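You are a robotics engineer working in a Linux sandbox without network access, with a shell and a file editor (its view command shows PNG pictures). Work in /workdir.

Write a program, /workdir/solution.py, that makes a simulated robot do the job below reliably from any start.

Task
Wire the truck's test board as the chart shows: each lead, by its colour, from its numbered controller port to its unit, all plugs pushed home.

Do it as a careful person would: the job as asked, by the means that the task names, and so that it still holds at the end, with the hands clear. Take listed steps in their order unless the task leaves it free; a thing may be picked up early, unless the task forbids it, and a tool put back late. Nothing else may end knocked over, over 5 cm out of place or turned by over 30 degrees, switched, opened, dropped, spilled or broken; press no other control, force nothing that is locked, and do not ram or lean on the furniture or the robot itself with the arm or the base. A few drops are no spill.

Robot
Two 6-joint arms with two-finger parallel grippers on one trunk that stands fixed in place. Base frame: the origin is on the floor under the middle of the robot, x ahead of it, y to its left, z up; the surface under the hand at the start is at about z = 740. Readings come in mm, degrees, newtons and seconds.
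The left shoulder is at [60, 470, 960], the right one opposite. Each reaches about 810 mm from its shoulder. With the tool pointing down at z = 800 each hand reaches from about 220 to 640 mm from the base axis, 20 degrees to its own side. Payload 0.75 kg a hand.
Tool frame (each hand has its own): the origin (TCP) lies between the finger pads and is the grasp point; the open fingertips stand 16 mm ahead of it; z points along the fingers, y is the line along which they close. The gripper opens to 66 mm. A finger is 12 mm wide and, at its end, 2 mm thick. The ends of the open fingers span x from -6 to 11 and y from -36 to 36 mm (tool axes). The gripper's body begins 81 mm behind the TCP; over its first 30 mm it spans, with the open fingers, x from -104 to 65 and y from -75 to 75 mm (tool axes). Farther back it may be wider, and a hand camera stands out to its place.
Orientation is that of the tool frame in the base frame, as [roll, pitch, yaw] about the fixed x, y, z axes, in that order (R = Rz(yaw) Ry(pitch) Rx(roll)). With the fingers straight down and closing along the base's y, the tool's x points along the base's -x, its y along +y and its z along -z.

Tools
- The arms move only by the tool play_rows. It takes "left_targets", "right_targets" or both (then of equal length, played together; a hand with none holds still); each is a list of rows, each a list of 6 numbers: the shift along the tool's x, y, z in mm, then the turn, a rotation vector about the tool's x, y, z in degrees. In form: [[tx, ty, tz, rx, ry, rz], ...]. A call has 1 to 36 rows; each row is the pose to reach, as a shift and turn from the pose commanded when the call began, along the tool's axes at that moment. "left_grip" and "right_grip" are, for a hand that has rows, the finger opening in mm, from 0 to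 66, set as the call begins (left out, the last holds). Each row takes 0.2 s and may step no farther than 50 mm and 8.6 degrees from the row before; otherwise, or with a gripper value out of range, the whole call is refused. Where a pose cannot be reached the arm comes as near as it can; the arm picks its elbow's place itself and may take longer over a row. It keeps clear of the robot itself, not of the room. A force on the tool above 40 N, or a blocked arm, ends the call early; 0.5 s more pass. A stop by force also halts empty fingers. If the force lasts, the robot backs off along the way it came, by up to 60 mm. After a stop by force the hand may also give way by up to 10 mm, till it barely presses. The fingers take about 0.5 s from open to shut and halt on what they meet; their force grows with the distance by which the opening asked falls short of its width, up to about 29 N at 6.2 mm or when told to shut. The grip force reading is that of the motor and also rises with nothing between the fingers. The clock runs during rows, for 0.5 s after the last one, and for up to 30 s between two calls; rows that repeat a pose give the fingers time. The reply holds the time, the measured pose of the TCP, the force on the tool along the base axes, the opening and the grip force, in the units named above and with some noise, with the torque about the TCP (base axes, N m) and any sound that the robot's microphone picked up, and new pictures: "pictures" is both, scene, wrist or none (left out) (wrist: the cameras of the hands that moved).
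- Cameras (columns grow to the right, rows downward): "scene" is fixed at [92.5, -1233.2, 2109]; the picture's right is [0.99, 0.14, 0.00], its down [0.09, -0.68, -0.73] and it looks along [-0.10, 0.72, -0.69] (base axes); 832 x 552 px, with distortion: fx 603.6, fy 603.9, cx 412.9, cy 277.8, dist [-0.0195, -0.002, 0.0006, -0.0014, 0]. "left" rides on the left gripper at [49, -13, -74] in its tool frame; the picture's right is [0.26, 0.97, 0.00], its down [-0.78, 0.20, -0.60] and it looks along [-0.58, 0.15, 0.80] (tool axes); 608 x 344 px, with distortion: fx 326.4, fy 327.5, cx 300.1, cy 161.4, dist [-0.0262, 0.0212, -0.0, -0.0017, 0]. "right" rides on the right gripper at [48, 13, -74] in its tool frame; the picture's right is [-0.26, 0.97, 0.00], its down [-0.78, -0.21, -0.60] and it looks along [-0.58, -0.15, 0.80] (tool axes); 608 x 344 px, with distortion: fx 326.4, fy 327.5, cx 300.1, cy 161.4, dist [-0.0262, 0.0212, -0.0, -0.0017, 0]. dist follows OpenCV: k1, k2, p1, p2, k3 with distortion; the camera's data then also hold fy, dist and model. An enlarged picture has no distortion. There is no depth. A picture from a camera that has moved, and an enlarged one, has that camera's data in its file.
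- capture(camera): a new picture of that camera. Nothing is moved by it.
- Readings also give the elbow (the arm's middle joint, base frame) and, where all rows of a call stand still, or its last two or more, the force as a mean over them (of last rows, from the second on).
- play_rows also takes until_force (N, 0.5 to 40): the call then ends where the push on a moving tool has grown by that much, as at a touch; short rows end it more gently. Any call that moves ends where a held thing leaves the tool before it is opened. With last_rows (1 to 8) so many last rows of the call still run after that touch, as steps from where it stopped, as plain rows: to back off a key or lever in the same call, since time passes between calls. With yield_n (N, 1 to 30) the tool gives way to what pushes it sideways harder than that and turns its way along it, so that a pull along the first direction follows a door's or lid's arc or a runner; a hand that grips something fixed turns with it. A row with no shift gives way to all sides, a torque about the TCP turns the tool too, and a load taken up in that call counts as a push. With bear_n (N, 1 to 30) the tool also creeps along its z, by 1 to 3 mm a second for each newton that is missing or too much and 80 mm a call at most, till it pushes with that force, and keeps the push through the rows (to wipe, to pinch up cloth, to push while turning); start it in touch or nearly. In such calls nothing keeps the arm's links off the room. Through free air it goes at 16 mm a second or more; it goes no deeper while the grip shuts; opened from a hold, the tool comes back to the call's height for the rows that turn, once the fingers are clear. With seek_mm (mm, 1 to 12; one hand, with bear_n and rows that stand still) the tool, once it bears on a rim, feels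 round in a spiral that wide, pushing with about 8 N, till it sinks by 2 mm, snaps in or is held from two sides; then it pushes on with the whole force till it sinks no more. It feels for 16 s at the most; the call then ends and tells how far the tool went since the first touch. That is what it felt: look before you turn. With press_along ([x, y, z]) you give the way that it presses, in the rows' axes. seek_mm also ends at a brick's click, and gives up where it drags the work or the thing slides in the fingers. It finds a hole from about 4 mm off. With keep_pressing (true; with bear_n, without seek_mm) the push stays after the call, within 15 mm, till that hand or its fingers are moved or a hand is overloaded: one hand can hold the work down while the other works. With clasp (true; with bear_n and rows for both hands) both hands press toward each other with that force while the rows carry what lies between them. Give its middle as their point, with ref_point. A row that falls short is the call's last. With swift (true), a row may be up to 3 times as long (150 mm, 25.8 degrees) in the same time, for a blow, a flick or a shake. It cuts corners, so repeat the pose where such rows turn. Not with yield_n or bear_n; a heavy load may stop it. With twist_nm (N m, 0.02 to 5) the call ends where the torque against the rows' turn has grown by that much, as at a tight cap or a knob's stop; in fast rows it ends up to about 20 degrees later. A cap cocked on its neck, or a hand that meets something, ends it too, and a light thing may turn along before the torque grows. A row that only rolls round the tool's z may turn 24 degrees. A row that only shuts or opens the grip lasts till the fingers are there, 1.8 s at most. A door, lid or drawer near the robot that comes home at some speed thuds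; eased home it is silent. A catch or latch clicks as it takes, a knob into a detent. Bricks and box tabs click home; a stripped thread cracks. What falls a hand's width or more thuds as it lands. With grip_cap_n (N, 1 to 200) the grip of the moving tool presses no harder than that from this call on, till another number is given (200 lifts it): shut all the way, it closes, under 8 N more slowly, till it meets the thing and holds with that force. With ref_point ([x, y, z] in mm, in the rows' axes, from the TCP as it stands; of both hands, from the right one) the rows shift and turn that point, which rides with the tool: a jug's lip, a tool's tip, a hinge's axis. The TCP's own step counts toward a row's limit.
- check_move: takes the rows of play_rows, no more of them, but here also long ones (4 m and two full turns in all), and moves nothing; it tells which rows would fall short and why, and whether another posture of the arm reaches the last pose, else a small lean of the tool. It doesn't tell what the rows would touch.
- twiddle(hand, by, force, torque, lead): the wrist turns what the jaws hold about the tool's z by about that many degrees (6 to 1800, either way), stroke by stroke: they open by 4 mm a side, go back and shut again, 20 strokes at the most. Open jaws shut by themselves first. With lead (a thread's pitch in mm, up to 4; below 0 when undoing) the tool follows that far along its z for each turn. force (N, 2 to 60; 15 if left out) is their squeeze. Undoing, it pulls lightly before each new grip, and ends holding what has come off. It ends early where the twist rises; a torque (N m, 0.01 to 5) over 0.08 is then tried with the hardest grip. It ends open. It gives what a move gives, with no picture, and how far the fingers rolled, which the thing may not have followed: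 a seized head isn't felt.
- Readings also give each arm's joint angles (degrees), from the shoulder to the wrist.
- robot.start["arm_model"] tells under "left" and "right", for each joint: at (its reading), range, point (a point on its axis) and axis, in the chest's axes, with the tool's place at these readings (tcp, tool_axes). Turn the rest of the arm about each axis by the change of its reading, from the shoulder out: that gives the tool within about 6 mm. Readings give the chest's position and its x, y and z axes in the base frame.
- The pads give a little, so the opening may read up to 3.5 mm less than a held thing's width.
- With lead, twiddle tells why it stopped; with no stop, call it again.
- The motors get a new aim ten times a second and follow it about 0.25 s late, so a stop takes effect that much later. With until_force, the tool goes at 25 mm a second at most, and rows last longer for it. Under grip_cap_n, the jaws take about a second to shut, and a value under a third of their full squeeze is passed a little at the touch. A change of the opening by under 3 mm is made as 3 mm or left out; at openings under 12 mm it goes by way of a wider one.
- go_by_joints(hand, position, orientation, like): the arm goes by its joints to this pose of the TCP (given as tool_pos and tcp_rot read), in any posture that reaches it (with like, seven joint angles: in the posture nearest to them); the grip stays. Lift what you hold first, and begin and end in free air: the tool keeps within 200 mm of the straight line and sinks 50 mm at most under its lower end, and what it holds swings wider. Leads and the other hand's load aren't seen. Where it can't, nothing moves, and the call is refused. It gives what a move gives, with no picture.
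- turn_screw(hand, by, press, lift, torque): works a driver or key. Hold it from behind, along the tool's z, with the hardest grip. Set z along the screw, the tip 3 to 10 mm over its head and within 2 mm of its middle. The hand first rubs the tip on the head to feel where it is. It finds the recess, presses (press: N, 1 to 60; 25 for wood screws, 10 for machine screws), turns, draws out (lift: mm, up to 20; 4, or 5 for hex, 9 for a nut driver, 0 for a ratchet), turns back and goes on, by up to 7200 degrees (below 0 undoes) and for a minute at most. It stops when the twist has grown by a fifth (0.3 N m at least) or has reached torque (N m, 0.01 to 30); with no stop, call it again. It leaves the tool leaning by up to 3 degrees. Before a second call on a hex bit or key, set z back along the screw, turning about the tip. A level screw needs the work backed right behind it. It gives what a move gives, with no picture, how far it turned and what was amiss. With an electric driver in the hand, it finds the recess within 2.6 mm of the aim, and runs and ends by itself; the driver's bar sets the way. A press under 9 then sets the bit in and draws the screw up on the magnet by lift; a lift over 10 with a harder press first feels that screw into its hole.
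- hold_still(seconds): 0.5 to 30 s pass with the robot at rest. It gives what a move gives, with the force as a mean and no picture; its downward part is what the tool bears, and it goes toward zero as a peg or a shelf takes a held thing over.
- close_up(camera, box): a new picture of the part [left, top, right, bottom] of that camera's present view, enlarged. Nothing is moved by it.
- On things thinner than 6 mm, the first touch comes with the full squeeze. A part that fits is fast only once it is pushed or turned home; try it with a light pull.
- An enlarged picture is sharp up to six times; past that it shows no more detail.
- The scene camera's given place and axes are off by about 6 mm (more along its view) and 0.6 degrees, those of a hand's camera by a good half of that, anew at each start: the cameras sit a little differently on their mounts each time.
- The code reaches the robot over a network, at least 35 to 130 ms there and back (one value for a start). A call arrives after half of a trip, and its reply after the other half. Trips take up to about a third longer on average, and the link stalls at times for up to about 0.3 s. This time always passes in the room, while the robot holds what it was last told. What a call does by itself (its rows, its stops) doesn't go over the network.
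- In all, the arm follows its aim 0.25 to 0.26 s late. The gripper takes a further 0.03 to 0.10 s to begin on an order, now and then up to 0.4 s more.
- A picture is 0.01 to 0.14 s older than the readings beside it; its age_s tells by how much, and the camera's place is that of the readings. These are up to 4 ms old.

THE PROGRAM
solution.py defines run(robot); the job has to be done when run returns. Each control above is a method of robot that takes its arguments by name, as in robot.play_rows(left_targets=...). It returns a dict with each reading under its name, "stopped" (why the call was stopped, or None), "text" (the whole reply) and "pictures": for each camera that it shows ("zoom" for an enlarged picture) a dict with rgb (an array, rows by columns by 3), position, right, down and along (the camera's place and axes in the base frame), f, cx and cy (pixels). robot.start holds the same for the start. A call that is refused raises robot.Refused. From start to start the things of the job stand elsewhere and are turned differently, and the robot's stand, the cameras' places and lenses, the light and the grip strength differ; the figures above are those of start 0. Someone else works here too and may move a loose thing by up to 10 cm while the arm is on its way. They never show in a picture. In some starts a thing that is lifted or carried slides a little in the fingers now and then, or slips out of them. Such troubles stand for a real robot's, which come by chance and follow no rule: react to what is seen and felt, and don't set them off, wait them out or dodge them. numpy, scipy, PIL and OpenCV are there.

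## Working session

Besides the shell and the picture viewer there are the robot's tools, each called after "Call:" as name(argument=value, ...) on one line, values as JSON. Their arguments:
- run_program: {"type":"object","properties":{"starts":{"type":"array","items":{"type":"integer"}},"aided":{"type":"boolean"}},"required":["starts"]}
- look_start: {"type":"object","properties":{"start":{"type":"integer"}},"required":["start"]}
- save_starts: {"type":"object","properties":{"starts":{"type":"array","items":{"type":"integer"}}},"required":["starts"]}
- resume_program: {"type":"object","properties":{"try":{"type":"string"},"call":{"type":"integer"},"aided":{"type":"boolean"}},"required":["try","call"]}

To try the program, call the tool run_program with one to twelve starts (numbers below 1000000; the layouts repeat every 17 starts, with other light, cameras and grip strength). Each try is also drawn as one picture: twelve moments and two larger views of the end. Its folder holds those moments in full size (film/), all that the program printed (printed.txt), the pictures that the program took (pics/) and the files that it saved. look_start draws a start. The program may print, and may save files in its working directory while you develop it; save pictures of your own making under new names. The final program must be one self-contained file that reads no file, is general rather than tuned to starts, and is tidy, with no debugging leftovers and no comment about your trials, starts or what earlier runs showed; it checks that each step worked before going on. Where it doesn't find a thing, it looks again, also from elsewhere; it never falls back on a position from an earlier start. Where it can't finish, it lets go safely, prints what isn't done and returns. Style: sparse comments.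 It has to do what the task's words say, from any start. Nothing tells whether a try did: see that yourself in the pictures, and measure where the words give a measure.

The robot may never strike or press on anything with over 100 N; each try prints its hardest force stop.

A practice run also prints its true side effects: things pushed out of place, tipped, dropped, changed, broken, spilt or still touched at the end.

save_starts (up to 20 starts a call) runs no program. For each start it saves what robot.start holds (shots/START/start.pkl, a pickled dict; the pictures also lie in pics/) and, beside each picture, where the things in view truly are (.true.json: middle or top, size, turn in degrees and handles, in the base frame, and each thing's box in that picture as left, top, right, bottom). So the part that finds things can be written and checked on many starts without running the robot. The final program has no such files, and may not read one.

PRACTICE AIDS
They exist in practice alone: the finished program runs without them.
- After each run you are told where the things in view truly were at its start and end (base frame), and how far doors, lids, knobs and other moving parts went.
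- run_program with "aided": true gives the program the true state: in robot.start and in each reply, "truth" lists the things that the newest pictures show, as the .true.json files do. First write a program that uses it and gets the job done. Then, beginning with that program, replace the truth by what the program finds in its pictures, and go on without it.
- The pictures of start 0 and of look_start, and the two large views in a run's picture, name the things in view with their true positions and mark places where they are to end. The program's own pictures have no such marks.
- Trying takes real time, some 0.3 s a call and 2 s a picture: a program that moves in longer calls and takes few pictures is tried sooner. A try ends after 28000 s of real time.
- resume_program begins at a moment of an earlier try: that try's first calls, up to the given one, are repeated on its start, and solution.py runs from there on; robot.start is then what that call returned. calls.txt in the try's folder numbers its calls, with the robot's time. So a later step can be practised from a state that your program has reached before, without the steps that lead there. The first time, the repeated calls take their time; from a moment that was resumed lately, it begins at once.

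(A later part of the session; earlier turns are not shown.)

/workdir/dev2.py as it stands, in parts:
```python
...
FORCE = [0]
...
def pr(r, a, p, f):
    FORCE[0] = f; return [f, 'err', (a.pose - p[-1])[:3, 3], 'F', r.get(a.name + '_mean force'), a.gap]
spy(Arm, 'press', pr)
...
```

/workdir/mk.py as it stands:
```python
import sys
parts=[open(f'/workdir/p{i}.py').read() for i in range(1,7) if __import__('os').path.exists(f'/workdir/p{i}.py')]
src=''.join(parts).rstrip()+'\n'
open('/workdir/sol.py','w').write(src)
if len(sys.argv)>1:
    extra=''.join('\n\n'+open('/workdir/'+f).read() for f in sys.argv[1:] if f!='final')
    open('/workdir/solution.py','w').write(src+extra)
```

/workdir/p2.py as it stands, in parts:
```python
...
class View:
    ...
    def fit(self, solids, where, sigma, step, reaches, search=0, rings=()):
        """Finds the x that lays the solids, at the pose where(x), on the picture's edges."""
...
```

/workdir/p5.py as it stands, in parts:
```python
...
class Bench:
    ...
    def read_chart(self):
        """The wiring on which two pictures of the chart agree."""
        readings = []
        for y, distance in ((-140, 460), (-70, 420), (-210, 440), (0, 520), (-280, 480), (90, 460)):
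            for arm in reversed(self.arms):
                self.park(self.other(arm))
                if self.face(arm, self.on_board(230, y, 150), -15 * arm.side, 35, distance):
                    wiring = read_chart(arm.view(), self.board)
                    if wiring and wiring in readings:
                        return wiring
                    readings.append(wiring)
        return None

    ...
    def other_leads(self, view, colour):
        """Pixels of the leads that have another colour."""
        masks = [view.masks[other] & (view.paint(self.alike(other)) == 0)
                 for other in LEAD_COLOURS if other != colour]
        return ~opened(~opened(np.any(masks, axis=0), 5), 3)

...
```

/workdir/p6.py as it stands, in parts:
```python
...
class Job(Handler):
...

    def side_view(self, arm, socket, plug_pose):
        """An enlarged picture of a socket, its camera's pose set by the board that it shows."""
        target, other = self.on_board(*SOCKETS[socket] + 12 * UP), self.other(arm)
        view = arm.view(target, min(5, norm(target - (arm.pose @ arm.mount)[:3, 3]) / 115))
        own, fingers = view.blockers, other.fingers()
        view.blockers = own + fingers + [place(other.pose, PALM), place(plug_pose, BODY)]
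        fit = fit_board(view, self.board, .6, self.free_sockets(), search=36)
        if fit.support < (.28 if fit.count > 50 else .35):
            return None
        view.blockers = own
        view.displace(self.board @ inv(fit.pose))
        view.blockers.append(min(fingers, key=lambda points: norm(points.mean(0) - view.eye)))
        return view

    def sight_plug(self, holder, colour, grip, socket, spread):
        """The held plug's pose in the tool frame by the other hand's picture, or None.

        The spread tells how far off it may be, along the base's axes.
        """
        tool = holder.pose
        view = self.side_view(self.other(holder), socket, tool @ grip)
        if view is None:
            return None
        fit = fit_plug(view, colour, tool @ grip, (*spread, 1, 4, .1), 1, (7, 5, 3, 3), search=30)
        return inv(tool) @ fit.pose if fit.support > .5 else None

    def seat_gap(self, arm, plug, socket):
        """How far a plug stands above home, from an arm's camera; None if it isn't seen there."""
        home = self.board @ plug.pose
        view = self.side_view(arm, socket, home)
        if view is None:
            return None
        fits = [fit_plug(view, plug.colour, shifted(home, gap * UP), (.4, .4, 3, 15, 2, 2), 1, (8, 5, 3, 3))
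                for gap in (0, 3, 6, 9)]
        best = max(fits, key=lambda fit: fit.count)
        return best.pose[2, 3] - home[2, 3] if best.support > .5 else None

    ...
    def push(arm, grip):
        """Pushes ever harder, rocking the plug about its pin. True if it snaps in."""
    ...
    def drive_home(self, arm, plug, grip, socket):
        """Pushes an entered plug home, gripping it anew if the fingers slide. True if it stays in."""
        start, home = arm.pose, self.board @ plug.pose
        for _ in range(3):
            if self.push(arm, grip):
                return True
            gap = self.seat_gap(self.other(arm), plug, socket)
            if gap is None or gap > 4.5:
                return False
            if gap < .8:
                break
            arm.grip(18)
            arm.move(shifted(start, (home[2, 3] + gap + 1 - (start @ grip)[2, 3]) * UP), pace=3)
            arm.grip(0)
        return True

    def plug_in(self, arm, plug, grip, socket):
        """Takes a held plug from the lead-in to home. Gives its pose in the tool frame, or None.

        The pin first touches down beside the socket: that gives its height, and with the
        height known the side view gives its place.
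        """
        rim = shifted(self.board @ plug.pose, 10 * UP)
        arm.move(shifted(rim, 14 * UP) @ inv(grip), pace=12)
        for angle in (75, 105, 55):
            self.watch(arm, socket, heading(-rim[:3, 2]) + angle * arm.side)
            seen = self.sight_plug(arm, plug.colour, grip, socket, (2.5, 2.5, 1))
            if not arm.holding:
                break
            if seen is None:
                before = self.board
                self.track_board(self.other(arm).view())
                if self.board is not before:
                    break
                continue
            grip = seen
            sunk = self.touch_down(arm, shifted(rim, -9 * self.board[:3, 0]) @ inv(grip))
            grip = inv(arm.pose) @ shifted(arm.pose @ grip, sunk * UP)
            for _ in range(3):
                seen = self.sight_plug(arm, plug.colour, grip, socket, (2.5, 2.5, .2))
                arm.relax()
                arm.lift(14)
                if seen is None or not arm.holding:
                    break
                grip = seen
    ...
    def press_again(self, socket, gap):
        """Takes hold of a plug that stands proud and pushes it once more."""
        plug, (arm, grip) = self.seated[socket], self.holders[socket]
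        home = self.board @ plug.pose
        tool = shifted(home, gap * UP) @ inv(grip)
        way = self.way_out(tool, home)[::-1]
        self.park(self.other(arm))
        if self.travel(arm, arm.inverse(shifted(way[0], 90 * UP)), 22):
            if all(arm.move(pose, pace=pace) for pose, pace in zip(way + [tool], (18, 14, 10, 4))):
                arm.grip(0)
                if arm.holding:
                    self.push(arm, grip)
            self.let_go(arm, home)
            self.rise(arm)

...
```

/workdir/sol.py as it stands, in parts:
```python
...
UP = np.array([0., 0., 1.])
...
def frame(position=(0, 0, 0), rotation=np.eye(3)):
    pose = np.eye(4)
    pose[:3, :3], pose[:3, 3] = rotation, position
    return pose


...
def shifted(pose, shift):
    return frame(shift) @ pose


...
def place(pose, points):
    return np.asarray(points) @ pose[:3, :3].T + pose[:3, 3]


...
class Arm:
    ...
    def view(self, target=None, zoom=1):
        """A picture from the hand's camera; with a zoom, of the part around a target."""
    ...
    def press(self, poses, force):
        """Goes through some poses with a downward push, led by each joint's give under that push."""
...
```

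```bash
cd /workdir && python - <<'EOF'
def sub(fn, a, b):
    s=open(fn).read(); assert s.count(a)==1,(fn,a,s.count(a)); open(fn,'w').write(s.replace(a,b))
sub('p6.py', """    def side_view(self, arm, socket, plug_pose):
        \"\"\"An enlarged picture of a socket, its camera's pose set by the board that it shows.\"\"\"
""", """    def side_view(self, arm, socket, colour, plug_pose):
        \"\"\"An enlarged picture of a plug at a socket, its camera's pose set by the board in it.\"\"\"
""")
sub('p6.py', """        view.blockers.append(min(fingers, key=lambda points: norm(points.mean(0) - view.eye)))
        return view
""", """        view.blockers.append(min(fingers, key=lambda points: norm(points.mean(0) - view.eye)))
        view.veil = self.other_leads(view, colour)
        return view
""")
sub('p6.py', "socket, tool @ grip)", "socket, colour, tool @ grip)")
sub('p6.py', "self.side_view(arm, socket, home)", "self.side_view(arm, socket, plug.colour, home)")
sub('p6.py', "return inv(tool) @ fit.pose if fit.support > .5 else None", "return inv(tool) @ fit.pose if fit.support > .45 and fit.count > 20 else None")
sub('p6.py', "        for angle in (75, 105, 55):\n", "        for angle, guesses in ((75, (0, 0, 2.5)), (55, (0, 0, -2.5)), (105, (0, 2.5, 5))):\n")
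sub('p6.py', """            for _ in range(3):
                seen = self.sight_plug""", """            for ahead in guesses:
                seen = self.sight_plug""")
sub('p6.py', """                grip = seen
                if self.enters""", """                grip = seen @ frame((0, 0, -ahead))
                if self.enters""")
sub('p6.py', """        height known the side view gives its place.
""", """        height known the side view gives its place. After repeated misses the aim is varied.
""")
sub('p6.py', """                if arm.holding:
                    self.push(arm, grip)
""", """                if arm.holding and gap > 2:
                    self.push(arm, grip)
                elif arm.holding:
                    for force in (12, 20, 1):
                        arm.press([shifted(arm.pose, -UP * (force > 1))], force)
""")
sub('p5.py', """        for y, distance in ((-140, 460), (-70, 420), (-210, 440), (0, 520), (-280, 480), (90, 460)):
""", """        for distance, y in itertools.product((520, 440), (-70, 0, -140, -210, 70, -280, 140)):
""")
sub('dev2.py', "FORCE[0] = f; return", "FORCE[0] = f if f > 1 else FORCE[0]; return")
EOF
python mk.py dev.py dev2.py; grep -A3 -E '^\[29[0-3] ' runs/027_start37/log.txt | head -3 | cut -c1-120; grep carry runs/027_start37/log.txt | cut -c1-100
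```

```text
[290 v81] move True r [534. 102. 809.] err [-1.1 -0.1 -1.8]
[291 v81] move True r [534. 102. 806.] err [0.3 0.3 1.3]
[292 v81] press 3.5 err [-0.4  -0.41 -0.69] F [1.53, 2.32, 4.95] 10.8
[67 v26] carry True [ 61.  45.  83. -80.  41. 112.] 10.8
[111 v35] carry True [  57.   47.   89. -135.   29.  147.] 10.8
[171 v52] carry True [  60.   42.   96. -100.   44.  131.] 10.8
[216 v61] carry True [  51.   33.  124. -106.   61.  156.] 10.8
[275 v78] carry True [  57.   50.   80. -133.   22.  143.] 10.8
[322 v86] carry True [  47.   28.  128. -132.   43.  159.] 10.8
[375 v97] carry True [ 60.  48.  79. -95.  29. 115.] 10.8
[419 v104] carry True [59. 48. 63. 14. 72. 75.] 10.8
[438 v108] carry True [  55.   36.  117. -117.   54.  155.] 10.8
```

Call:
run_program(starts=[29,38,39,40,41,42,43,44,45,46,47,48], aided=false)

```text
start 29: the program ran to its end; ended at 1279 s after 631 calls; force stops 0; side effects: none; picture: runs/029_start29/film.png
truly, at the start (base frame, mm): orange lead middle [360.0, 3.0, 743.0]; orange plug middle [378.0, 174.0, 746.0], turned -87.0 degrees; orange plug middle [341.0, -169.0, 746.0], turned -115.0 degrees; yellow lead middle [286.0, -25.0, 743.0]; yellow plug middle [292.0, 147.0, 746.0], turned -82.0 degrees; yellow plug middle [278.0, -198.0, 746.0], turned -112.0 degrees; red lead middle [430.0, 128.0, 744.0]; red plug middle [406.0, 299.0, 746.0], turned -35.0 degrees; red plug middle [442.0, -43.0, 746.0], turned -78.0 degrees; blue lead middle [431.0, -16.0, 743.0]; blue plug middle [444.0, 156.0, 746.0], turned 32.0 degrees; blue plug middle [428.0, -188.0, 746.0], turned -120.0 degrees; printed battery cover middle [430.0, 360.0, 749.0], turned -85.0 degrees; test board middle [561.0, -10.0, 768.0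], turned -89.0 degrees; spares box right front ear middle [375.0, 437.0, 741.0], turned to -0.0 degrees (shut 90.0, open 0.0); spares box right side middle [464.0, 437.0, 741.0], turned to -0.0 degrees (shut 90.0, open 0.0)
truly, at the end (base frame, mm): orange lead middle [546.0, 93.0, 852.0]; orange plug middle [529.0, 205.0, 784.0], turned -14.0 degrees; orange plug middle [543.0, -28.0, 787.0], turned -162.0 degrees; yellow lead middle [529.0, 107.0, 871.0]; yellow plug middle [530.0, 120.0, 784.0], turned -13.0 degrees; yellow plug middle [541.0, 43.0, 787.0], turned -150.0 degrees; red lead middle [559.0, -135.0, 851.0]; red plug middle [544.0, -64.0, 787.0], turned -25.0 degrees; red plug middle [535.0, -140.0, 785.0], turned 17.0 degrees; blue lead middle [545.0, -115.0, 853.0]; blue plug middle [542.0, 7.0, 787.0], turned -14.0 degrees; blue plug middle [537.0, -225.0, 784.0], turned 172.0 degrees; spares box right front ear middle [375.0, 437.0, 741.0], turned to -0.0 degrees (shut 90.0, open 0.0); spares box inner wall middle [316.0, 550.0, 741.0], turned to -0.0 degrees (shut 90.0, open 0.0); spares box wall top middle [345.0, 550.0, 741.0], turned to -0.0 degrees (shut 90.0, open 0.0); spares box front wall middle [375.0, 550.0, 741.0], turned to -0.0 degrees (shut 90.0, open 0.0)
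truly, parts that move: spares box right front ear turns from 90 (shut) to 0 (open) degrees: -0 at the start, -0 to -0 on the way, -0 at the end; spares box right side turns from 90 (shut) to 0 (open) degrees: -0 at the start, -0 to -0 on the way, -0 at the end; spares box right back ear turns from 90 (shut) to 0 (open) degrees: 0 at the start, 0 to 0 on the way, 0 at the end; spares box front wall turns from 90 (shut) to 0 (open) degrees: -0 at the start, -0 to -0 on the way, -0 at the end; spares box inner wall turns from 90 (shut) to 0 (open) degrees: -0 at the start, -0 to -0 on the way, -0 at the end; spares box wall top turns from 90 (shut) to 0 (open) degrees: -0 at the start, -0 to -0 on the way, -0 at the end
8 seated 1295s cpu 63s

start 38: the program ran to its end; ended at 846 s after 480 calls; force stops 0; side effects: none; picture: runs/029_start38/film.png
truly, at the start (base frame, mm): orange lead middle [340.0, 28.0, 743.0]; orange plug middle [290.0, 194.0, 746.0], turned -68.0 degrees; orange plug middle [385.0, -139.0, 746.0], turned -75.0 degrees; yellow lead middle [312.0, 50.0, 744.0]; yellow plug middle [329.0, 219.0, 746.0], turned -67.0 degrees; yellow plug middle [299.0, -120.0, 746.0], turned -152.0 degrees; red lead middle [350.0, 94.0, 743.0]; red plug middle [358.0, 265.0, 746.0], turned -36.0 degrees; red plug middle [304.0, -69.0, 746.0], turned -155.0 degrees; blue lead middle [373.0, -41.0, 743.0]; blue plug middle [367.0, 131.0, 746.0], turned -71.0 degrees; blue plug middle [369.0, -213.0, 746.0], turned -105.0 degrees; printed battery cover middle [380.0, 410.0, 749.0], turned -85.0 degrees; test board middle [501.0, 75.0, 768.0], turned -87.0 degrees; spares box right front ear middle [325.0, 487.0, 741.0], turned to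 -0.0 degrees (shut 90.0, open 0.0); spares box right side middle [414.0, 487.0, 741.0], turned to -0.0 degrees (shut 90.0, open 0.0)
truly, at the end (base frame, mm): orange lead middle [482.0, 176.0, 848.0]; orange plug middle [462.0, 288.0, 785.0], turned 13.0 degrees; orange plug middle [483.0, 56.0, 786.0], turned -162.0 degrees; yellow lead middle [496.0, 182.0, 869.0]; yellow plug middle [466.0, 204.0, 785.0], turned 0.0 degrees; yellow plug middle [480.0, 128.0, 787.0], turned 169.0 degrees; red lead middle [495.0, -26.0, 875.0]; red plug middle [485.0, 21.0, 786.0], turned -12.0 degrees; red plug middle [479.0, -56.0, 785.0], turned -162.0 degrees; blue lead middle [485.0, -31.0, 851.0]; blue plug middle [481.0, 92.0, 787.0], turned -12.0 degrees; blue plug middle [482.0, -141.0, 785.0], turned 95.0 degrees; printed battery cover middle [380.0, 410.0, 749.0], turned -85.0 degrees; spares box right front ear middle [325.0, 487.0, 741.0], turned to -0.0 degrees (shut 90.0, open 0.0); trailer wheel middle [465.0, -556.0, 790.0], turned -90.0 degrees; spares box right side middle [414.0, 487.0, 741.0], turned to -0.0 degrees (shut 90.0, open 0.0)
truly, parts that move: spares box right front ear turns from 90 (shut) to 0 (open) degrees: -0 at the start, -0 to -0 on the way, -0 at the end; spares box right side turns from 90 (shut) to 0 (open) degrees: -0 at the start, -0 to -0 on the way, -0 at the end; spares box front wall turns from 90 (shut) to 0 (open) degrees: -0 at the start, -0 to -0 on the way, -0 at the end; spares box wall top turns from 90 (shut) to 0 (open) degrees: -0 at the start, -0 to -0 on the way, -0 at the end; spares box inner wall turns from 90 (shut) to 0 (open) degrees: -0 at the start, -0 to -0 on the way, -0 at the end; spares box right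 lid wing turns from 90 (shut) to 0 (open) degrees: 0 at the start, 0 to 0 on the way, 0 at the end; spares box right back ear turns from 90 (shut) to 0 (open) degrees: 0 at the start, 0 to 0 on the way, 0 at the end
8 seated 1028s cpu 47s

start 39: the program ran to its end; ended at 1171 s after 618 calls; force stops 0; side effects: none; picture: runs/029_start39/film.png
truly, at the start (base frame, mm): orange lead middle [325.0, 30.0, 743.0]; orange plug middle [336.0, 203.0, 746.0], turned -80.0 degrees; orange plug middle [311.0, -142.0, 746.0], turned -95.0 degrees; yellow lead middle [314.0, -46.0, 743.0]; yellow plug middle [311.0, 127.0, 746.0], turned -73.0 degrees; yellow plug middle [314.0, -218.0, 746.0], turned -103.0 degrees; red lead middle [397.0, 10.0, 743.0]; red plug middle [383.0, 182.0, 746.0], turned -61.0 degrees; red plug middle [409.0, -162.0, 746.0], turned -114.0 degrees; blue lead middle [387.0, -119.0, 743.0]; blue plug middle [366.0, 52.0, 746.0], turned -63.0 degrees; blue plug middle [407.0, -291.0, 746.0], turned -101.0 degrees; test board middle [558.0, -62.0, 768.0], turned -92.0 degrees; printed battery cover middle [430.0, 310.0, 749.0], turned -85.0 degrees; spares box right front ear middle [375.0, 387.0, 741.0], turned to -0.0 degrees (shut 90.0, open 0.0); spares box right side middle [464.0, 387.0, 741.0], turned to -0.0 degrees (shut 90.0, open 0.0)
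truly, at the end (base frame, mm): orange lead middle [532.0, 37.0, 849.0]; orange plug middle [536.0, 153.0, 785.0], turned 73.0 degrees; orange plug middle [538.0, -80.0, 787.0], turned -164.0 degrees; yellow lead middle [526.0, -8.0, 820.0]; yellow plug middle [541.0, -8.0, 787.0], turned -28.0 degrees; yellow plug middle [533.0, 68.0, 784.0], turned -156.0 degrees; red lead middle [535.0, -101.0, 821.0]; red plug middle [525.0, -191.0, 785.0], turned 103.0 degrees; red plug middle [537.0, -116.0, 787.0], turned -168.0 degrees; blue lead middle [537.0, -170.0, 825.0]; blue plug middle [522.0, -276.0, 785.0], turned -2.0 degrees; blue plug middle [540.0, -44.0, 787.0], turned -81.0 degrees; spares box inner wall middle [316.0, 500.0, 741.0], turned to -0.0 degrees (shut 90.0, open 0.0); spares box wall top middle [345.0, 500.0, 741.0], turned to -0.0 degrees (shut 90.0, open 0.0); spares box front wall middle [374.0, 500.0, 741.0], turned to -0.0 degrees (shut 90.0, open 0.0); spares box middle [464.0, 500.0, 741.0], turned -90.0 degrees
truly, parts that move: spares box right front ear turns from 90 (shut) to 0 (open) degrees: -0 at the start, -0 to -0 on the way, -0 at the end; spares box right side turns from 90 (shut) to 0 (open) degrees: -0 at the start, -0 to -0 on the way, -0 at the end; spares box right back ear turns from 90 (shut) to 0 (open) degrees: 0 at the start, 0 to 0 on the way, 0 at the end; spares box inner wall turns from 90 (shut) to 0 (open) degrees: -0 at the start, -0 to -0 on the way, -0 at the end; spares box wall top turns from 90 (shut) to 0 (open) degrees: -0 at the start, -0 to -0 on the way, -0 at the end; spares box front wall turns from 90 (shut) to 0 (open) degrees: -0 at the start, -0 to -0 on the way, -0 at the end
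8 seated 1415s cpu 61s

start 40: the program ran to its end; ended at 897 s after 488 calls; force stops 0; side effects: none; picture: runs/029_start40/film.png
truly, at the start (base frame, mm): orange lead middle [297.0, 43.0, 743.0]; orange plug middle [294.0, 216.0, 746.0], turned 100.0 degrees; orange plug middle [305.0, -130.0, 746.0], turned 96.0 degrees; yellow lead middle [317.0, 111.0, 743.0]; yellow plug middle [323.0, 284.0, 746.0], turned 66.0 degrees; yellow plug middle [314.0, -62.0, 746.0], turned 145.0 degrees; red lead middle [387.0, 57.0, 743.0]; red plug middle [386.0, 230.0, 746.0], turned -65.0 degrees; red plug middle [385.0, -115.0, 746.0], turned -119.0 degrees; blue lead middle [342.0, 21.0, 743.0]; blue plug middle [331.0, 193.0, 746.0], turned -69.0 degrees; blue plug middle [353.0, -152.0, 746.0], turned -108.0 degrees; printed battery cover middle [380.0, 410.0, 749.0], turned -85.0 degrees; spares box right back ear middle [502.0, 487.0, 741.0], turned to 0.0 degrees (shut 90.0, open 0.0); spares box right side middle [414.0, 487.0, 741.0], turned to -0.0 degrees (shut 90.0, open 0.0); test board middle [515.0, 54.0, 768.0], turned -83.0 degrees
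truly, at the end (base frame, mm): orange lead middle [467.0, 160.0, 823.0]; orange plug middle [498.0, 34.0, 786.0], turned -6.0 degrees; orange plug middle [462.0, 264.0, 784.0], turned -159.0 degrees; yellow lead middle [499.0, 125.0, 871.0]; yellow plug middle [471.0, 180.0, 784.0], turned -5.0 degrees; yellow plug middle [490.0, 105.0, 787.0], turned 173.0 degrees; red lead middle [537.0, -47.0, 864.0]; red plug middle [503.0, -1.0, 786.0], turned -6.0 degrees; red plug middle [501.0, -78.0, 785.0], turned -158.0 degrees; blue lead middle [516.0, -52.0, 848.0]; blue plug middle [494.0, 70.0, 786.0], turned -7.0 degrees; blue plug middle [511.0, -163.0, 785.0], turned 100.0 degrees; spares box right front ear middle [325.0, 487.0, 741.0], turned to -0.0 degrees (shut 90.0, open 0.0); printed battery cover middle [380.0, 410.0, 749.0], turned -85.0 degrees; trailer wheel middle [465.0, -556.0, 790.0], turned -90.0 degrees; spares box right side middle [414.0, 487.0, 741.0], turned to -0.0 degrees (shut 90.0, open 0.0)
truly, parts that move: spares box right back ear turns from 90 (shut) to 0 (open) degrees: 0 at the start, 0 to 0 on the way, 0 at the end; spares box right side turns from 90 (shut) to 0 (open) degrees: -0 at the start, -0 to -0 on the way, -0 at the end; spares box front wall turns from 90 (shut) to 0 (open) degrees: -0 at the start, -0 to -0 on the way, -0 at the end; spares box inner wall turns from 90 (shut) to 0 (open) degrees: -0 at the start, -0 to -0 on the way, -0 at the end; spares box right front ear turns from 90 (shut) to 0 (open) degrees: -0 at the start, -0 to -0 on the way, -0 at the end
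8 seated 1067s cpu 45s

start 41: the program ran to its end; ended at 883 s after 475 calls; force stops 0; side effects: none; picture: runs/029_start41/film.png
truly, at the start (base frame, mm): orange lead middle [264.0, 136.0, 743.0]; yellow lead middle [266.0, 16.0, 743.0]; red lead middle [345.0, 161.0, 743.0]; red plug middle [329.0, 333.0, 746.0], turned -60.0 degrees; red plug middle [360.0, -11.0, 746.0], turned -113.0 degrees; blue lead middle [405.0, 25.0, 743.0]; blue plug middle [409.0, 198.0, 746.0], turned -73.0 degrees; blue plug middle [399.0, -148.0, 746.0], turned -108.0 degrees; test board middle [528.0, 91.0, 768.0], turned -85.0 degrees; printed battery cover middle [380.0, 460.0, 749.0], turned -85.0 degrees; spares box right front ear middle [325.0, 537.0, 741.0], turned to -0.0 degrees (shut 90.0, open 0.0); spares box right side middle [414.0, 537.0, 741.0], turned to -0.0 degrees (shut 90.0, open 0.0); leaf spring middle [580.0, -374.0, 767.0], turned -90.0 degrees
truly, at the end (base frame, mm): orange lead middle [512.0, 196.0, 847.0]; orange plug middle [482.0, 303.0, 785.0], turned 93.0 degrees; yellow lead middle [473.0, 226.0, 820.0]; yellow plug middle [506.0, 144.0, 787.0], turned 83.0 degrees; yellow plug middle [489.0, 218.0, 785.0], turned 172.0 degrees; red lead middle [527.0, -14.0, 874.0]; red plug middle [511.0, -41.0, 785.0], turned -160.0 degrees; blue lead middle [519.0, -13.0, 852.0]; blue plug middle [508.0, 108.0, 787.0], turned -9.0 degrees; blue plug middle [517.0, -126.0, 785.0], turned -174.0 degrees; trailer wheel middle [465.0, -506.0, 790.0], turned -90.0 degrees; wheel cradle middle [465.0, -535.0, 751.0], turned -90.0 degrees; spares box front wall middle [325.0, 650.0, 741.0], turned to -0.0 degrees (shut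 90.0, open 0.0); spares box wall top middle [295.0, 650.0, 741.0], turned to -0.0 degrees (shut 90.0, open 0.0); spares box inner wall middle [266.0, 650.0, 741.0], turned to -0.0 degrees (shut 90.0, open 0.0); spares box right back ear middle [502.0, 537.0, 741.0], turned to 0.0 degrees (shut 90.0, open 0.0)
truly, parts that move: spares box right front ear turns from 90 (shut) to 0 (open) degrees: -0 at the start, -0 to -0 on the way, -0 at the end; spares box right side turns from 90 (shut) to 0 (open) degrees: -0 at the start, -0 to -0 on the way, -0 at the end; spares box right back ear turns from 90 (shut) to 0 (open) degrees: 0 at the start, 0 to 0 on the way, 0 at the end; spares box front wall turns from 90 (shut) to 0 (open) degrees: -0 at the start, -0 to -0 on the way, -0 at the end; spares box wall top turns from 90 (shut) to 0 (open) degrees: -0 at the start, -0 to -0 on the way, -0 at the end; spares box inner wall turns from 90 (shut) to 0 (open) degrees: -0 at the start, -0 to -0 on the way, -0 at the end; spares box back wall turns from 90 (shut) to 0 (open) degrees: -0 at the start, -0 to -0 on the way, -0 at the end; spares box right lid wing turns from 90 (shut) to 0 (open) degrees: 0 at the start, 0 to 0 on the way, 0 at the end
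8 seated 1091s cpu 46s

start 42: the program ran to its end; ended at 930 s after 512 calls; force stops 0; side effects: none; picture: runs/029_start42/film.png
truly, at the start (base frame, mm): orange lead middle [282.0, 63.0, 743.0]; orange plug middle [255.0, 233.0, 746.0], turned -73.0 degrees; orange plug middle [317.0, -105.0, 746.0], turned -87.0 degrees; yellow lead middle [252.0, -8.0, 743.0]; yellow plug middle [237.0, 164.0, 746.0], turned -76.0 degrees; yellow plug middle [265.0, -181.0, 746.0], turned -104.0 degrees; red lead middle [366.0, 75.0, 743.0]; red plug middle [353.0, 247.0, 746.0], turned -61.0 degrees; red plug middle [378.0, -97.0, 746.0], turned -114.0 degrees; blue lead middle [294.0, -12.0, 744.0]; blue plug middle [312.0, 158.0, 746.0], turned -108.0 degrees; blue plug middle [310.0, -182.0, 746.0], turned -131.0 degrees; printed battery cover middle [380.0, 410.0, 749.0], turned -85.0 degrees; test board middle [505.0, 72.0, 768.0], turned -85.0 degrees; spares box right side middle [414.0, 487.0, 741.0], turned to -0.0 degrees (shut 90.0, open 0.0); spares box right back ear middle [502.0, 487.0, 741.0], turned to 0.0 degrees (shut 90.0, open 0.0)
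truly, at the end (base frame, mm): orange lead middle [469.0, 182.0, 809.0]; orange plug middle [488.0, 53.0, 786.0], turned -10.0 degrees; orange plug middle [458.0, 284.0, 785.0], turned -165.0 degrees; yellow lead middle [458.0, 116.0, 804.0]; yellow plug middle [465.0, 199.0, 784.0], turned -10.0 degrees; yellow plug middle [482.0, 125.0, 787.0], turned 170.0 degrees; red lead middle [507.0, -28.0, 874.0]; red plug middle [492.0, 17.0, 786.0], turned -10.0 degrees; red plug middle [488.0, -60.0, 784.0], turned -164.0 degrees; blue lead middle [498.0, -21.0, 851.0]; blue plug middle [486.0, 89.0, 787.0], turned 79.0 degrees; blue plug middle [496.0, -144.0, 785.0], turned -160.0 degrees; printed battery cover middle [380.0, 410.0, 749.0], turned -85.0 degrees; spares box right front ear middle [325.0, 487.0, 741.0], turned to -0.0 degrees (shut 90.0, open 0.0); trailer wheel middle [465.0, -556.0, 790.0], turned -90.0 degrees; spares box right side middle [414.0, 487.0, 741.0], turned to -0.0 degrees (shut 90.0, open 0.0)
truly, parts that move: spares box right side turns from 90 (shut) to 0 (open) degrees: -0 at the start, -0 to -0 on the way, -0 at the end; spares box right back ear turns from 90 (shut) to 0 (open) degrees: 0 at the start, 0 to 0 on the way, 0 at the end; spares box right front ear turns from 90 (shut) to 0 (open) degrees: -0 at the start, -0 to -0 on the way, -0 at the end; spares box front wall turns from 90 (shut) to 0 (open) degrees: -0 at the start, -0 to -0 on the way, -0 at the end
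8 seated 1117s cpu 51s

start 43: the program ran to its end; ended at 1187 s after 668 calls; force stops 0; side effects: none; picture: runs/029_start43/film.png
truly, at the start (base frame, mm): orange lead middle [354.0, -1.0, 743.0]; orange plug middle [344.0, 172.0, 746.0], turned -38.0 degrees; orange plug middle [370.0, -173.0, 746.0], turned -171.0 degrees; yellow lead middle [324.0, -73.0, 743.0]; yellow plug middle [282.0, 94.0, 746.0], turned -62.0 degrees; yellow plug middle [363.0, -241.0, 746.0], turned -109.0 degrees; red lead middle [396.0, -78.0, 743.0]; red plug middle [377.0, 94.0, 746.0], turned -9.0 degrees; red plug middle [412.0, -250.0, 746.0], turned -160.0 degrees; blue lead middle [417.0, -142.0, 743.0]; blue plug middle [401.0, 30.0, 746.0], turned -56.0 degrees; blue plug middle [438.0, -314.0, 746.0], turned -103.0 degrees; printed battery cover middle [430.0, 260.0, 749.0], turned -85.0 degrees; test board middle [571.0, -86.0, 768.0], turned -85.0 degrees; spares box right front ear middle [375.0, 337.0, 741.0], turned to -0.0 degrees (shut 90.0, open 0.0); spares box right side middle [464.0, 337.0, 741.0], turned to -0.0 degrees (shut 90.0, open 0.0)
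truly, at the end (base frame, mm): orange lead middle [536.0, 4.0, 852.0]; orange plug middle [524.0, 125.0, 785.0], turned -9.0 degrees; orange plug middle [552.0, -107.0, 787.0], turned 112.0 degrees; yellow lead middle [549.0, 34.0, 867.0]; yellow plug middle [531.0, 41.0, 785.0], turned 78.0 degrees; yellow plug middle [547.0, -35.0, 787.0], turned -161.0 degrees; red lead middle [576.0, -190.0, 872.0]; red plug middle [556.0, -142.0, 787.0], turned 17.0 degrees; red plug middle [553.0, -219.0, 785.0], turned -172.0 degrees; blue lead middle [549.0, -193.0, 844.0]; blue plug middle [550.0, -71.0, 787.0], turned -159.0 degrees; spares box inner wall middle [316.0, 450.0, 741.0], turned to -0.0 degrees (shut 90.0, open 0.0); spares box wall top middle [345.0, 450.0, 741.0], turned to -0.0 degrees (shut 90.0, open 0.0); spares box front wall middle [375.0, 450.0, 741.0], turned to -0.0 degrees (shut 90.0, open 0.0); spares box left front ear middle [375.0, 563.0, 741.0], turned to -0.0 degrees (shut 90.0, open 0.0); spares box right front ear middle [375.0, 337.0, 741.0], turned to -0.0 degrees (shut 90.0, open 0.0)
truly, parts that move: spares box right front ear turns from 90 (shut) to 0 (open) degrees: -0 at the start, -0 to -0 on the way, -0 at the end; spares box right side turns from 90 (shut) to 0 (open) degrees: -0 at the start, -0 to -0 on the way, -0 at the end; spares box inner wall turns from 90 (shut) to 0 (open) degrees: -0 at the start, -0 to -0 on the way, -0 at the end; spares box right back ear turns from 90 (shut) to 0 (open) degrees: 0 at the start, 0 to 0 on the way, 0 at the end; spares box wall top turns from 90 (shut) to 0 (open) degrees: -0 at the start, -0 to -0 on the way, -0 at the end; spares box front wall turns from 90 (shut) to 0 (open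) degrees: -0 at the start, -0 to -0 on the way, -0 at the end; spares box left front ear turns from 90 (shut) to 0 (open) degrees: -0 at the start, -0 to -0 on the way, -0 at the end
8 seated 1326s cpu 64s

start 44: the program ran to its end; ended at 1018 s after 557 calls; force stops 0; side effects: none; picture: runs/029_start44/film.png
truly, at the start (base frame, mm): orange lead middle [440.0, -21.0, 743.0]; orange plug middle [456.0, 151.0, 746.0], turned 101.0 degrees; orange plug middle [420.0, -192.0, 746.0], turned -112.0 degrees; yellow lead middle [277.0, -39.0, 743.0]; yellow plug middle [276.0, -211.0, 746.0], turned -109.0 degrees; red lead middle [454.0, 100.0, 744.0]; red plug middle [442.0, 272.0, 746.0], turned 155.0 degrees; red plug middle [475.0, -71.0, 746.0], turned 39.0 degrees; blue lead middle [419.0, -83.0, 744.0]; blue plug middle [467.0, 82.0, 746.0], turned -106.0 degrees; blue plug middle [383.0, -252.0, 746.0], turned -174.0 degrees; test board middle [578.0, 14.0, 768.0], turned -93.0 degrees; printed battery cover middle [430.0, 360.0, 749.0], turned -85.0 degrees; spares box right front ear middle [375.0, 437.0, 741.0], turned to -0.0 degrees (shut 90.0, open 0.0); spares box right side middle [464.0, 437.0, 741.0], turned to -0.0 degrees (shut 90.0, open 0.0); leaf spring middle [630.0, -474.0, 767.0], turned -90.0 degrees
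truly, at the end (base frame, mm): orange lead middle [557.0, 114.0, 851.0]; orange plug middle [559.0, 230.0, 785.0], turned 85.0 degrees; yellow lead middle [570.0, 139.0, 866.0]; yellow plug middle [556.0, 145.0, 785.0], turned 73.0 degrees; yellow plug middle [562.0, 68.0, 787.0], turned -147.0 degrees; red lead middle [550.0, -61.0, 809.0]; red plug middle [543.0, -115.0, 785.0], turned -77.0 degrees; blue lead middle [558.0, -99.0, 812.0]; blue plug middle [539.0, -200.0, 785.0], turned 9.0 degrees; blue plug middle [560.0, 32.0, 787.0], turned -157.0 degrees; spares box right front ear middle [375.0, 437.0, 741.0], turned to -0.0 degrees (shut 90.0, open 0.0); spares box inner wall middle [316.0, 550.0, 741.0], turned to -0.0 degrees (shut 90.0, open 0.0); spares box wall top middle [345.0, 550.0, 741.0], turned to -0.0 degrees (shut 90.0, open 0.0); spares box front wall middle [374.0, 550.0, 741.0], turned to -0.0 degrees (shut 90.0, open 0.0); printed battery cover middle [430.0, 360.0, 749.0], turned -85.0 degrees; spares box right side middle [464.0, 437.0, 741.0], turned to -0.0 degrees (shut 90.0, open 0.0)
truly, parts that move: spares box right front ear turns from 90 (shut) to 0 (open) degrees: -0 at the start, -0 to -0 on the way, -0 at the end; spares box right side turns from 90 (shut) to 0 (open) degrees: -0 at the start, -0 to -0 on the way, -0 at the end; spares box right back ear turns from 90 (shut) to 0 (open) degrees: 0 at the start, 0 to 0 on the way, 0 at the end; spares box right lid wing turns from 90 (shut) to 0 (open) degrees: 0 at the start, 0 to 0 on the way, 0 at the end; spares box inner wall turns from 90 (shut) to 0 (open) degrees: -0 at the start, -0 to -0 on the way, -0 at the end; spares box wall top turns from 90 (shut) to 0 (open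) degrees: -0 at the start, -0 to -0 on the way, -0 at the end; spares box front wall turns from 90 (shut) to 0 (open) degrees: -0 at the start, -0 to -0 on the way, -0 at the end
8 seated 1250s cpu 51s

start 45: the program ran to its end; ended at 920 s after 502 calls; force stops 0; side effects: none; picture: runs/029_start45/film.png
truly, at the start (base frame, mm): orange lead middle [341.0, -35.0, 743.0]; orange plug middle [343.0, 138.0, 746.0], turned -81.0 degrees; orange plug middle [338.0, -207.0, 746.0], turned -110.0 degrees; yellow lead middle [306.0, -55.0, 743.0]; yellow plug middle [307.0, 118.0, 746.0], turned -80.0 degrees; yellow plug middle [304.0, -228.0, 746.0], turned -110.0 degrees; red lead middle [437.0, 43.0, 743.0]; red plug middle [409.0, 209.0, 746.0], turned -81.0 degrees; red plug middle [391.0, -112.0, 749.0], turned 16.0 degrees; blue lead middle [386.0, -54.0, 743.0]; blue plug middle [384.0, 117.0, 746.0], turned -65.0 degrees; blue plug middle [412.0, -224.0, 746.0], turned -103.0 degrees; printed battery cover middle [430.0, 360.0, 749.0], turned -85.0 degrees; spares box right side middle [464.0, 437.0, 741.0], turned to -0.0 degrees (shut 90.0, open 0.0); spares box right front ear middle [375.0, 437.0, 741.0], turned to -0.0 degrees (shut 90.0, open 0.0); spares box right back ear middle [552.0, 437.0, 741.0], turned to 0.0 degrees (shut 90.0, open 0.0)
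truly, at the end (base frame, mm): orange lead middle [540.0, 94.0, 852.0]; orange plug middle [542.0, 207.0, 785.0], turned 80.0 degrees; orange plug middle [534.0, -26.0, 787.0], turned -169.0 degrees; yellow lead middle [556.0, 112.0, 866.0]; yellow plug middle [536.0, 123.0, 785.0], turned 70.0 degrees; yellow plug middle [540.0, 46.0, 787.0], turned -159.0 degrees; red lead middle [552.0, -103.0, 863.0]; red plug middle [532.0, -61.0, 787.0], turned -28.0 degrees; red plug middle [516.0, -137.0, 785.0], turned -174.0 degrees; blue lead middle [524.0, -99.0, 851.0]; blue plug middle [536.0, 10.0, 787.0], turned 101.0 degrees; blue plug middle [509.0, -221.0, 785.0], turned -170.0 degrees; spares box right front ear middle [375.0, 437.0, 741.0], turned to -0.0 degrees (shut 90.0, open 0.0); spares box inner wall middle [316.0, 550.0, 741.0], turned to -0.0 degrees (shut 90.0, open 0.0); spares box front wall middle [375.0, 550.0, 741.0], turned to -0.0 degrees (shut 90.0, open 0.0); printed battery cover middle [430.0, 360.0, 749.0], turned -85.0 degrees
truly, parts that move: spares box right side turns from 90 (shut) to 0 (open) degrees: -0 at the start, -0 to -0 on the way, -0 at the end; spares box right front ear turns from 90 (shut) to 0 (open) degrees: -0 at the start, -0 to -0 on the way, -0 at the end; spares box right back ear turns from 90 (shut) to 0 (open) degrees: 0 at the start, 0 to 0 on the way, 0 at the end; spares box inner wall turns from 90 (shut) to 0 (open) degrees: -0 at the start, -0 to -0 on the way, -0 at the end; spares box front wall turns from 90 (shut) to 0 (open) degrees: -0 at the start, -0 to -0 on the way, -0 at the end; spares box wall top turns from 90 (shut) to 0 (open) degrees: -0 at the start, -0 to -0 on the way, -0 at the end
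8 seated 1055s cpu 47s

start 46: the program ran to its end; ended at 1177 s after 681 calls; force stops 0; side effects: none; picture: runs/029_start46/film.png
truly, at the start (base frame, mm): orange lead middle [360.0, 3.0, 743.0]; orange plug middle [378.0, 174.0, 746.0], turned -87.0 degrees; orange plug middle [341.0, -169.0, 746.0], turned -115.0 degrees; yellow lead middle [286.0, -25.0, 743.0]; yellow plug middle [278.0, -198.0, 746.0], turned -112.0 degrees; red lead middle [430.0, 128.0, 744.0]; red plug middle [406.0, 299.0, 746.0], turned -35.0 degrees; red plug middle [442.0, -43.0, 746.0], turned -78.0 degrees; blue lead middle [431.0, -16.0, 743.0]; blue plug middle [444.0, 156.0, 746.0], turned 32.0 degrees; blue plug middle [428.0, -188.0, 746.0], turned -120.0 degrees; printed battery cover middle [430.0, 360.0, 749.0], turned -85.0 degrees; test board middle [561.0, -10.0, 768.0], turned -89.0 degrees; spares box right front ear middle [375.0, 437.0, 741.0], turned to -0.0 degrees (shut 90.0, open 0.0); spares box right side middle [464.0, 437.0, 741.0], turned to -0.0 degrees (shut 90.0, open 0.0)
truly, at the end (base frame, mm): orange lead middle [530.0, 95.0, 853.0]; orange plug middle [511.0, 207.0, 785.0], turned -14.0 degrees; yellow lead middle [533.0, 111.0, 870.0]; yellow plug middle [516.0, 123.0, 785.0], turned -12.0 degrees; red lead middle [519.0, -108.0, 800.0]; red plug middle [536.0, -61.0, 787.0], turned -23.0 degrees; red plug middle [530.0, -137.0, 785.0], turned -164.0 degrees; blue lead middle [557.0, -107.0, 841.0]; blue plug middle [535.0, -222.0, 784.0], turned 174.0 degrees; spares box inner wall middle [316.0, 550.0, 741.0], turned to -0.0 degrees (shut 90.0, open 0.0); spares box wall top middle [345.0, 550.0, 741.0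], turned to -0.0 degrees (shut 90.0, open 0.0); spares box front wall middle [375.0, 550.0, 741.0], turned to -0.0 degrees (shut 90.0, open 0.0); spares box right side middle [464.0, 437.0, 741.0], turned to -0.0 degrees (shut 90.0, open 0.0); spares box middle [464.0, 550.0, 741.0], turned -90.0 degrees; trailer wheel middle [515.0, -606.0, 790.0], turned -90.0 degrees; spares box left front ear middle [375.0, 663.0, 741.0], turned to -0.0 degrees (shut 90.0, open 0.0)
truly, parts that move: spares box right front ear turns from 90 (shut) to 0 (open) degrees: -0 at the start, -0 to -0 on the way, -0 at the end; spares box right side turns from 90 (shut) to 0 (open) degrees: -0 at the start, -0 to -0 on the way, -0 at the end; spares box right back ear turns from 90 (shut) to 0 (open) degrees: 0 at the start, 0 to 0 on the way, 0 at the end; spares box inner wall turns from 90 (shut) to 0 (open) degrees: -0 at the start, -0 to -0 on the way, -0 at the end; spares box front wall turns from 90 (shut) to 0 (open) degrees: -0 at the start, -0 to -0 on the way, -0 at the end; spares box left front ear turns from 90 (shut) to 0 (open) degrees: -0 at the start, -0 to -0 on the way, -0 at the end; spares box wall top turns from 90 (shut) to 0 (open) degrees: -0 at the start, -0 to -0 on the way, -0 at the end
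Not done: the orange lead is not home in the blue unit
8 seated 1494s cpu 59s

start 47: the program ran to its end; ended at 1608 s after 774 calls; force stops 0; side effects: none; picture: runs/029_start47/film.png
truly, at the start (base frame, mm): orange lead middle [253.0, 130.0, 743.0]; orange plug middle [267.0, -42.0, 746.0], turned -104.0 degrees; yellow lead middle [280.0, 57.0, 743.0]; yellow plug middle [265.0, 229.0, 746.0], turned -75.0 degrees; yellow plug middle [293.0, -115.0, 746.0], turned -105.0 degrees; red lead middle [378.0, 159.0, 743.0]; red plug middle [385.0, 332.0, 746.0], turned -68.0 degrees; red plug middle [369.0, -13.0, 746.0], turned -121.0 degrees; blue lead middle [350.0, 18.0, 743.0]; blue plug middle [331.0, 190.0, 746.0], turned -64.0 degrees; blue plug middle [368.0, -154.0, 746.0], turned -101.0 degrees; printed battery cover middle [380.0, 410.0, 749.0], turned -85.0 degrees; test board middle [522.0, 38.0, 768.0], turned -91.0 degrees; spares box right front ear middle [325.0, 487.0, 741.0], turned to -0.0 degrees (shut 90.0, open 0.0); spares box right side middle [414.0, 487.0, 741.0], turned to -0.0 degrees (shut 90.0, open 0.0); spares box right back ear middle [502.0, 487.0, 741.0], turned to 0.0 degrees (shut 90.0, open 0.0)
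truly, at the end (base frame, mm): orange lead middle [215.0, 298.0, 742.0]; orange plug middle [241.0, 451.0, 746.0], turned -108.0 degrees; orange plug middle [287.0, 151.0, 746.0], turned -32.0 degrees; yellow lead middle [519.0, 154.0, 868.0]; yellow plug middle [495.0, 168.0, 785.0], turned -15.0 degrees; yellow plug middle [504.0, 92.0, 787.0], turned 163.0 degrees; red plug middle [503.0, -16.0, 786.0], turned -16.0 degrees; red plug middle [492.0, -92.0, 784.0], turned -165.0 degrees; blue lead middle [499.0, -54.0, 852.0]; blue plug middle [503.0, 56.0, 787.0], turned 117.0 degrees; blue plug middle [491.0, -177.0, 785.0], turned -168.0 degrees; printed battery cover middle [380.0, 410.0, 749.0], turned -85.0 degrees; spares box right front ear middle [325.0, 487.0, 741.0], turned to -0.0 degrees (shut 90.0, open 0.0); trailer wheel middle [465.0, -556.0, 790.0], turned -90.0 degrees; spares box right side middle [414.0, 487.0, 741.0], turned to -0.0 degrees (shut 90.0, open 0.0); spares box front wall middle [325.0, 600.0, 741.0], turned to -0.0 degrees (shut 90.0, open 0.0)
truly, parts that move: spares box right front ear turns from 90 (shut) to 0 (open) degrees: -0 at the start, -0 to -0 on the way, -0 at the end; spares box right side turns from 90 (shut) to 0 (open) degrees: -0 at the start, -0 to -0 on the way, -0 at the end; spares box right back ear turns from 90 (shut) to 0 (open) degrees: 0 at the start, 0 to 0 on the way, 0 at the end; spares box inner wall turns from 90 (shut) to 0 (open) degrees: -0 at the start, -0 to -0 on the way, -0 at the end; spares box front wall turns from 90 (shut) to 0 (open) degrees: -0 at the start, -0 to -0 on the way, -0 at the end
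Not done: the orange lead is not home in port 3
Not done: the orange lead is not home in the blue unit
6 seated 1442s cpu 75s

start 48: the program ran to its end; ended at 916 s after 505 calls; force stops 0; side effects: none; picture: runs/029_start48/film.png
truly, at the start (base frame, mm): orange lead middle [280.0, 51.0, 743.0]; orange plug middle [246.0, 221.0, 746.0], turned -71.0 degrees; orange plug middle [310.0, -119.0, 746.0], turned -105.0 degrees; yellow lead middle [288.0, -135.0, 743.0]; yellow plug middle [268.0, 37.0, 746.0], turned -71.0 degrees; yellow plug middle [307.0, -306.0, 746.0], turned -102.0 degrees; red lead middle [335.0, -15.0, 743.0]; red plug middle [341.0, 158.0, 746.0], turned -37.0 degrees; red plug middle [326.0, -187.0, 746.0], turned -138.0 degrees; blue lead middle [352.0, -76.0, 743.0]; blue plug middle [333.0, 95.0, 746.0], turned -82.0 degrees; blue plug middle [367.0, -248.0, 746.0], turned -95.0 degrees; test board middle [517.0, -7.0, 768.0], turned -82.0 degrees; printed battery cover middle [380.0, 310.0, 749.0], turned -85.0 degrees; spares box right front ear middle [325.0, 387.0, 741.0], turned to -0.0 degrees (shut 90.0, open 0.0); spares box right side middle [414.0, 387.0, 741.0], turned to -0.0 degrees (shut 90.0, open 0.0)
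truly, at the end (base frame, mm): orange lead middle [484.0, 94.0, 852.0]; orange plug middle [461.0, 203.0, 784.0], turned 81.0 degrees; orange plug middle [502.0, -27.0, 787.0], turned -157.0 degrees; yellow lead middle [485.0, 109.0, 870.0]; yellow plug middle [472.0, 119.0, 784.0], turned -6.0 degrees; yellow plug middle [492.0, 44.0, 786.0], turned -158.0 degrees; red lead middle [512.0, -143.0, 839.0]; red plug middle [506.0, -63.0, 787.0], turned -20.0 degrees; red plug middle [506.0, -140.0, 785.0], turned -170.0 degrees; blue lead middle [514.0, -103.0, 853.0]; blue plug middle [497.0, 8.0, 787.0], turned 111.0 degrees; blue plug middle [518.0, -224.0, 785.0], turned 179.0 degrees; spares box front wall middle [324.0, 500.0, 741.0], turned to -0.0 degrees (shut 90.0, open 0.0); spares box right front ear middle [325.0, 387.0, 741.0], turned to -0.0 degrees (shut 90.0, open 0.0); spares box inner wall middle [266.0, 500.0, 741.0], turned to -0.0 degrees (shut 90.0, open 0.0); spares box middle [414.0, 500.0, 741.0], turned -90.0 degrees
truly, parts that move: spares box right front ear turns from 90 (shut) to 0 (open) degrees: -0 at the start, -0 to -0 on the way, -0 at the end; spares box right side turns from 90 (shut) to 0 (open) degrees: -0 at the start, -0 to -0 on the way, -0 at the end; spares box right back ear turns from 90 (shut) to 0 (open) degrees: 0 at the start, 0 to 0 on the way, 0 at the end; spares box front wall turns from 90 (shut) to 0 (open) degrees: -0 at the start, -0 to -0 on the way, -0 at the end; spares box inner wall turns from 90 (shut) to 0 (open) degrees: -0 at the start, -0 to -0 on the way, -0 at the end; spares box wall top turns from 90 (shut) to 0 (open) degrees: -0 at the start, -0 to -0 on the way, -0 at the end
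8 seated 1056s cpu 48s
```

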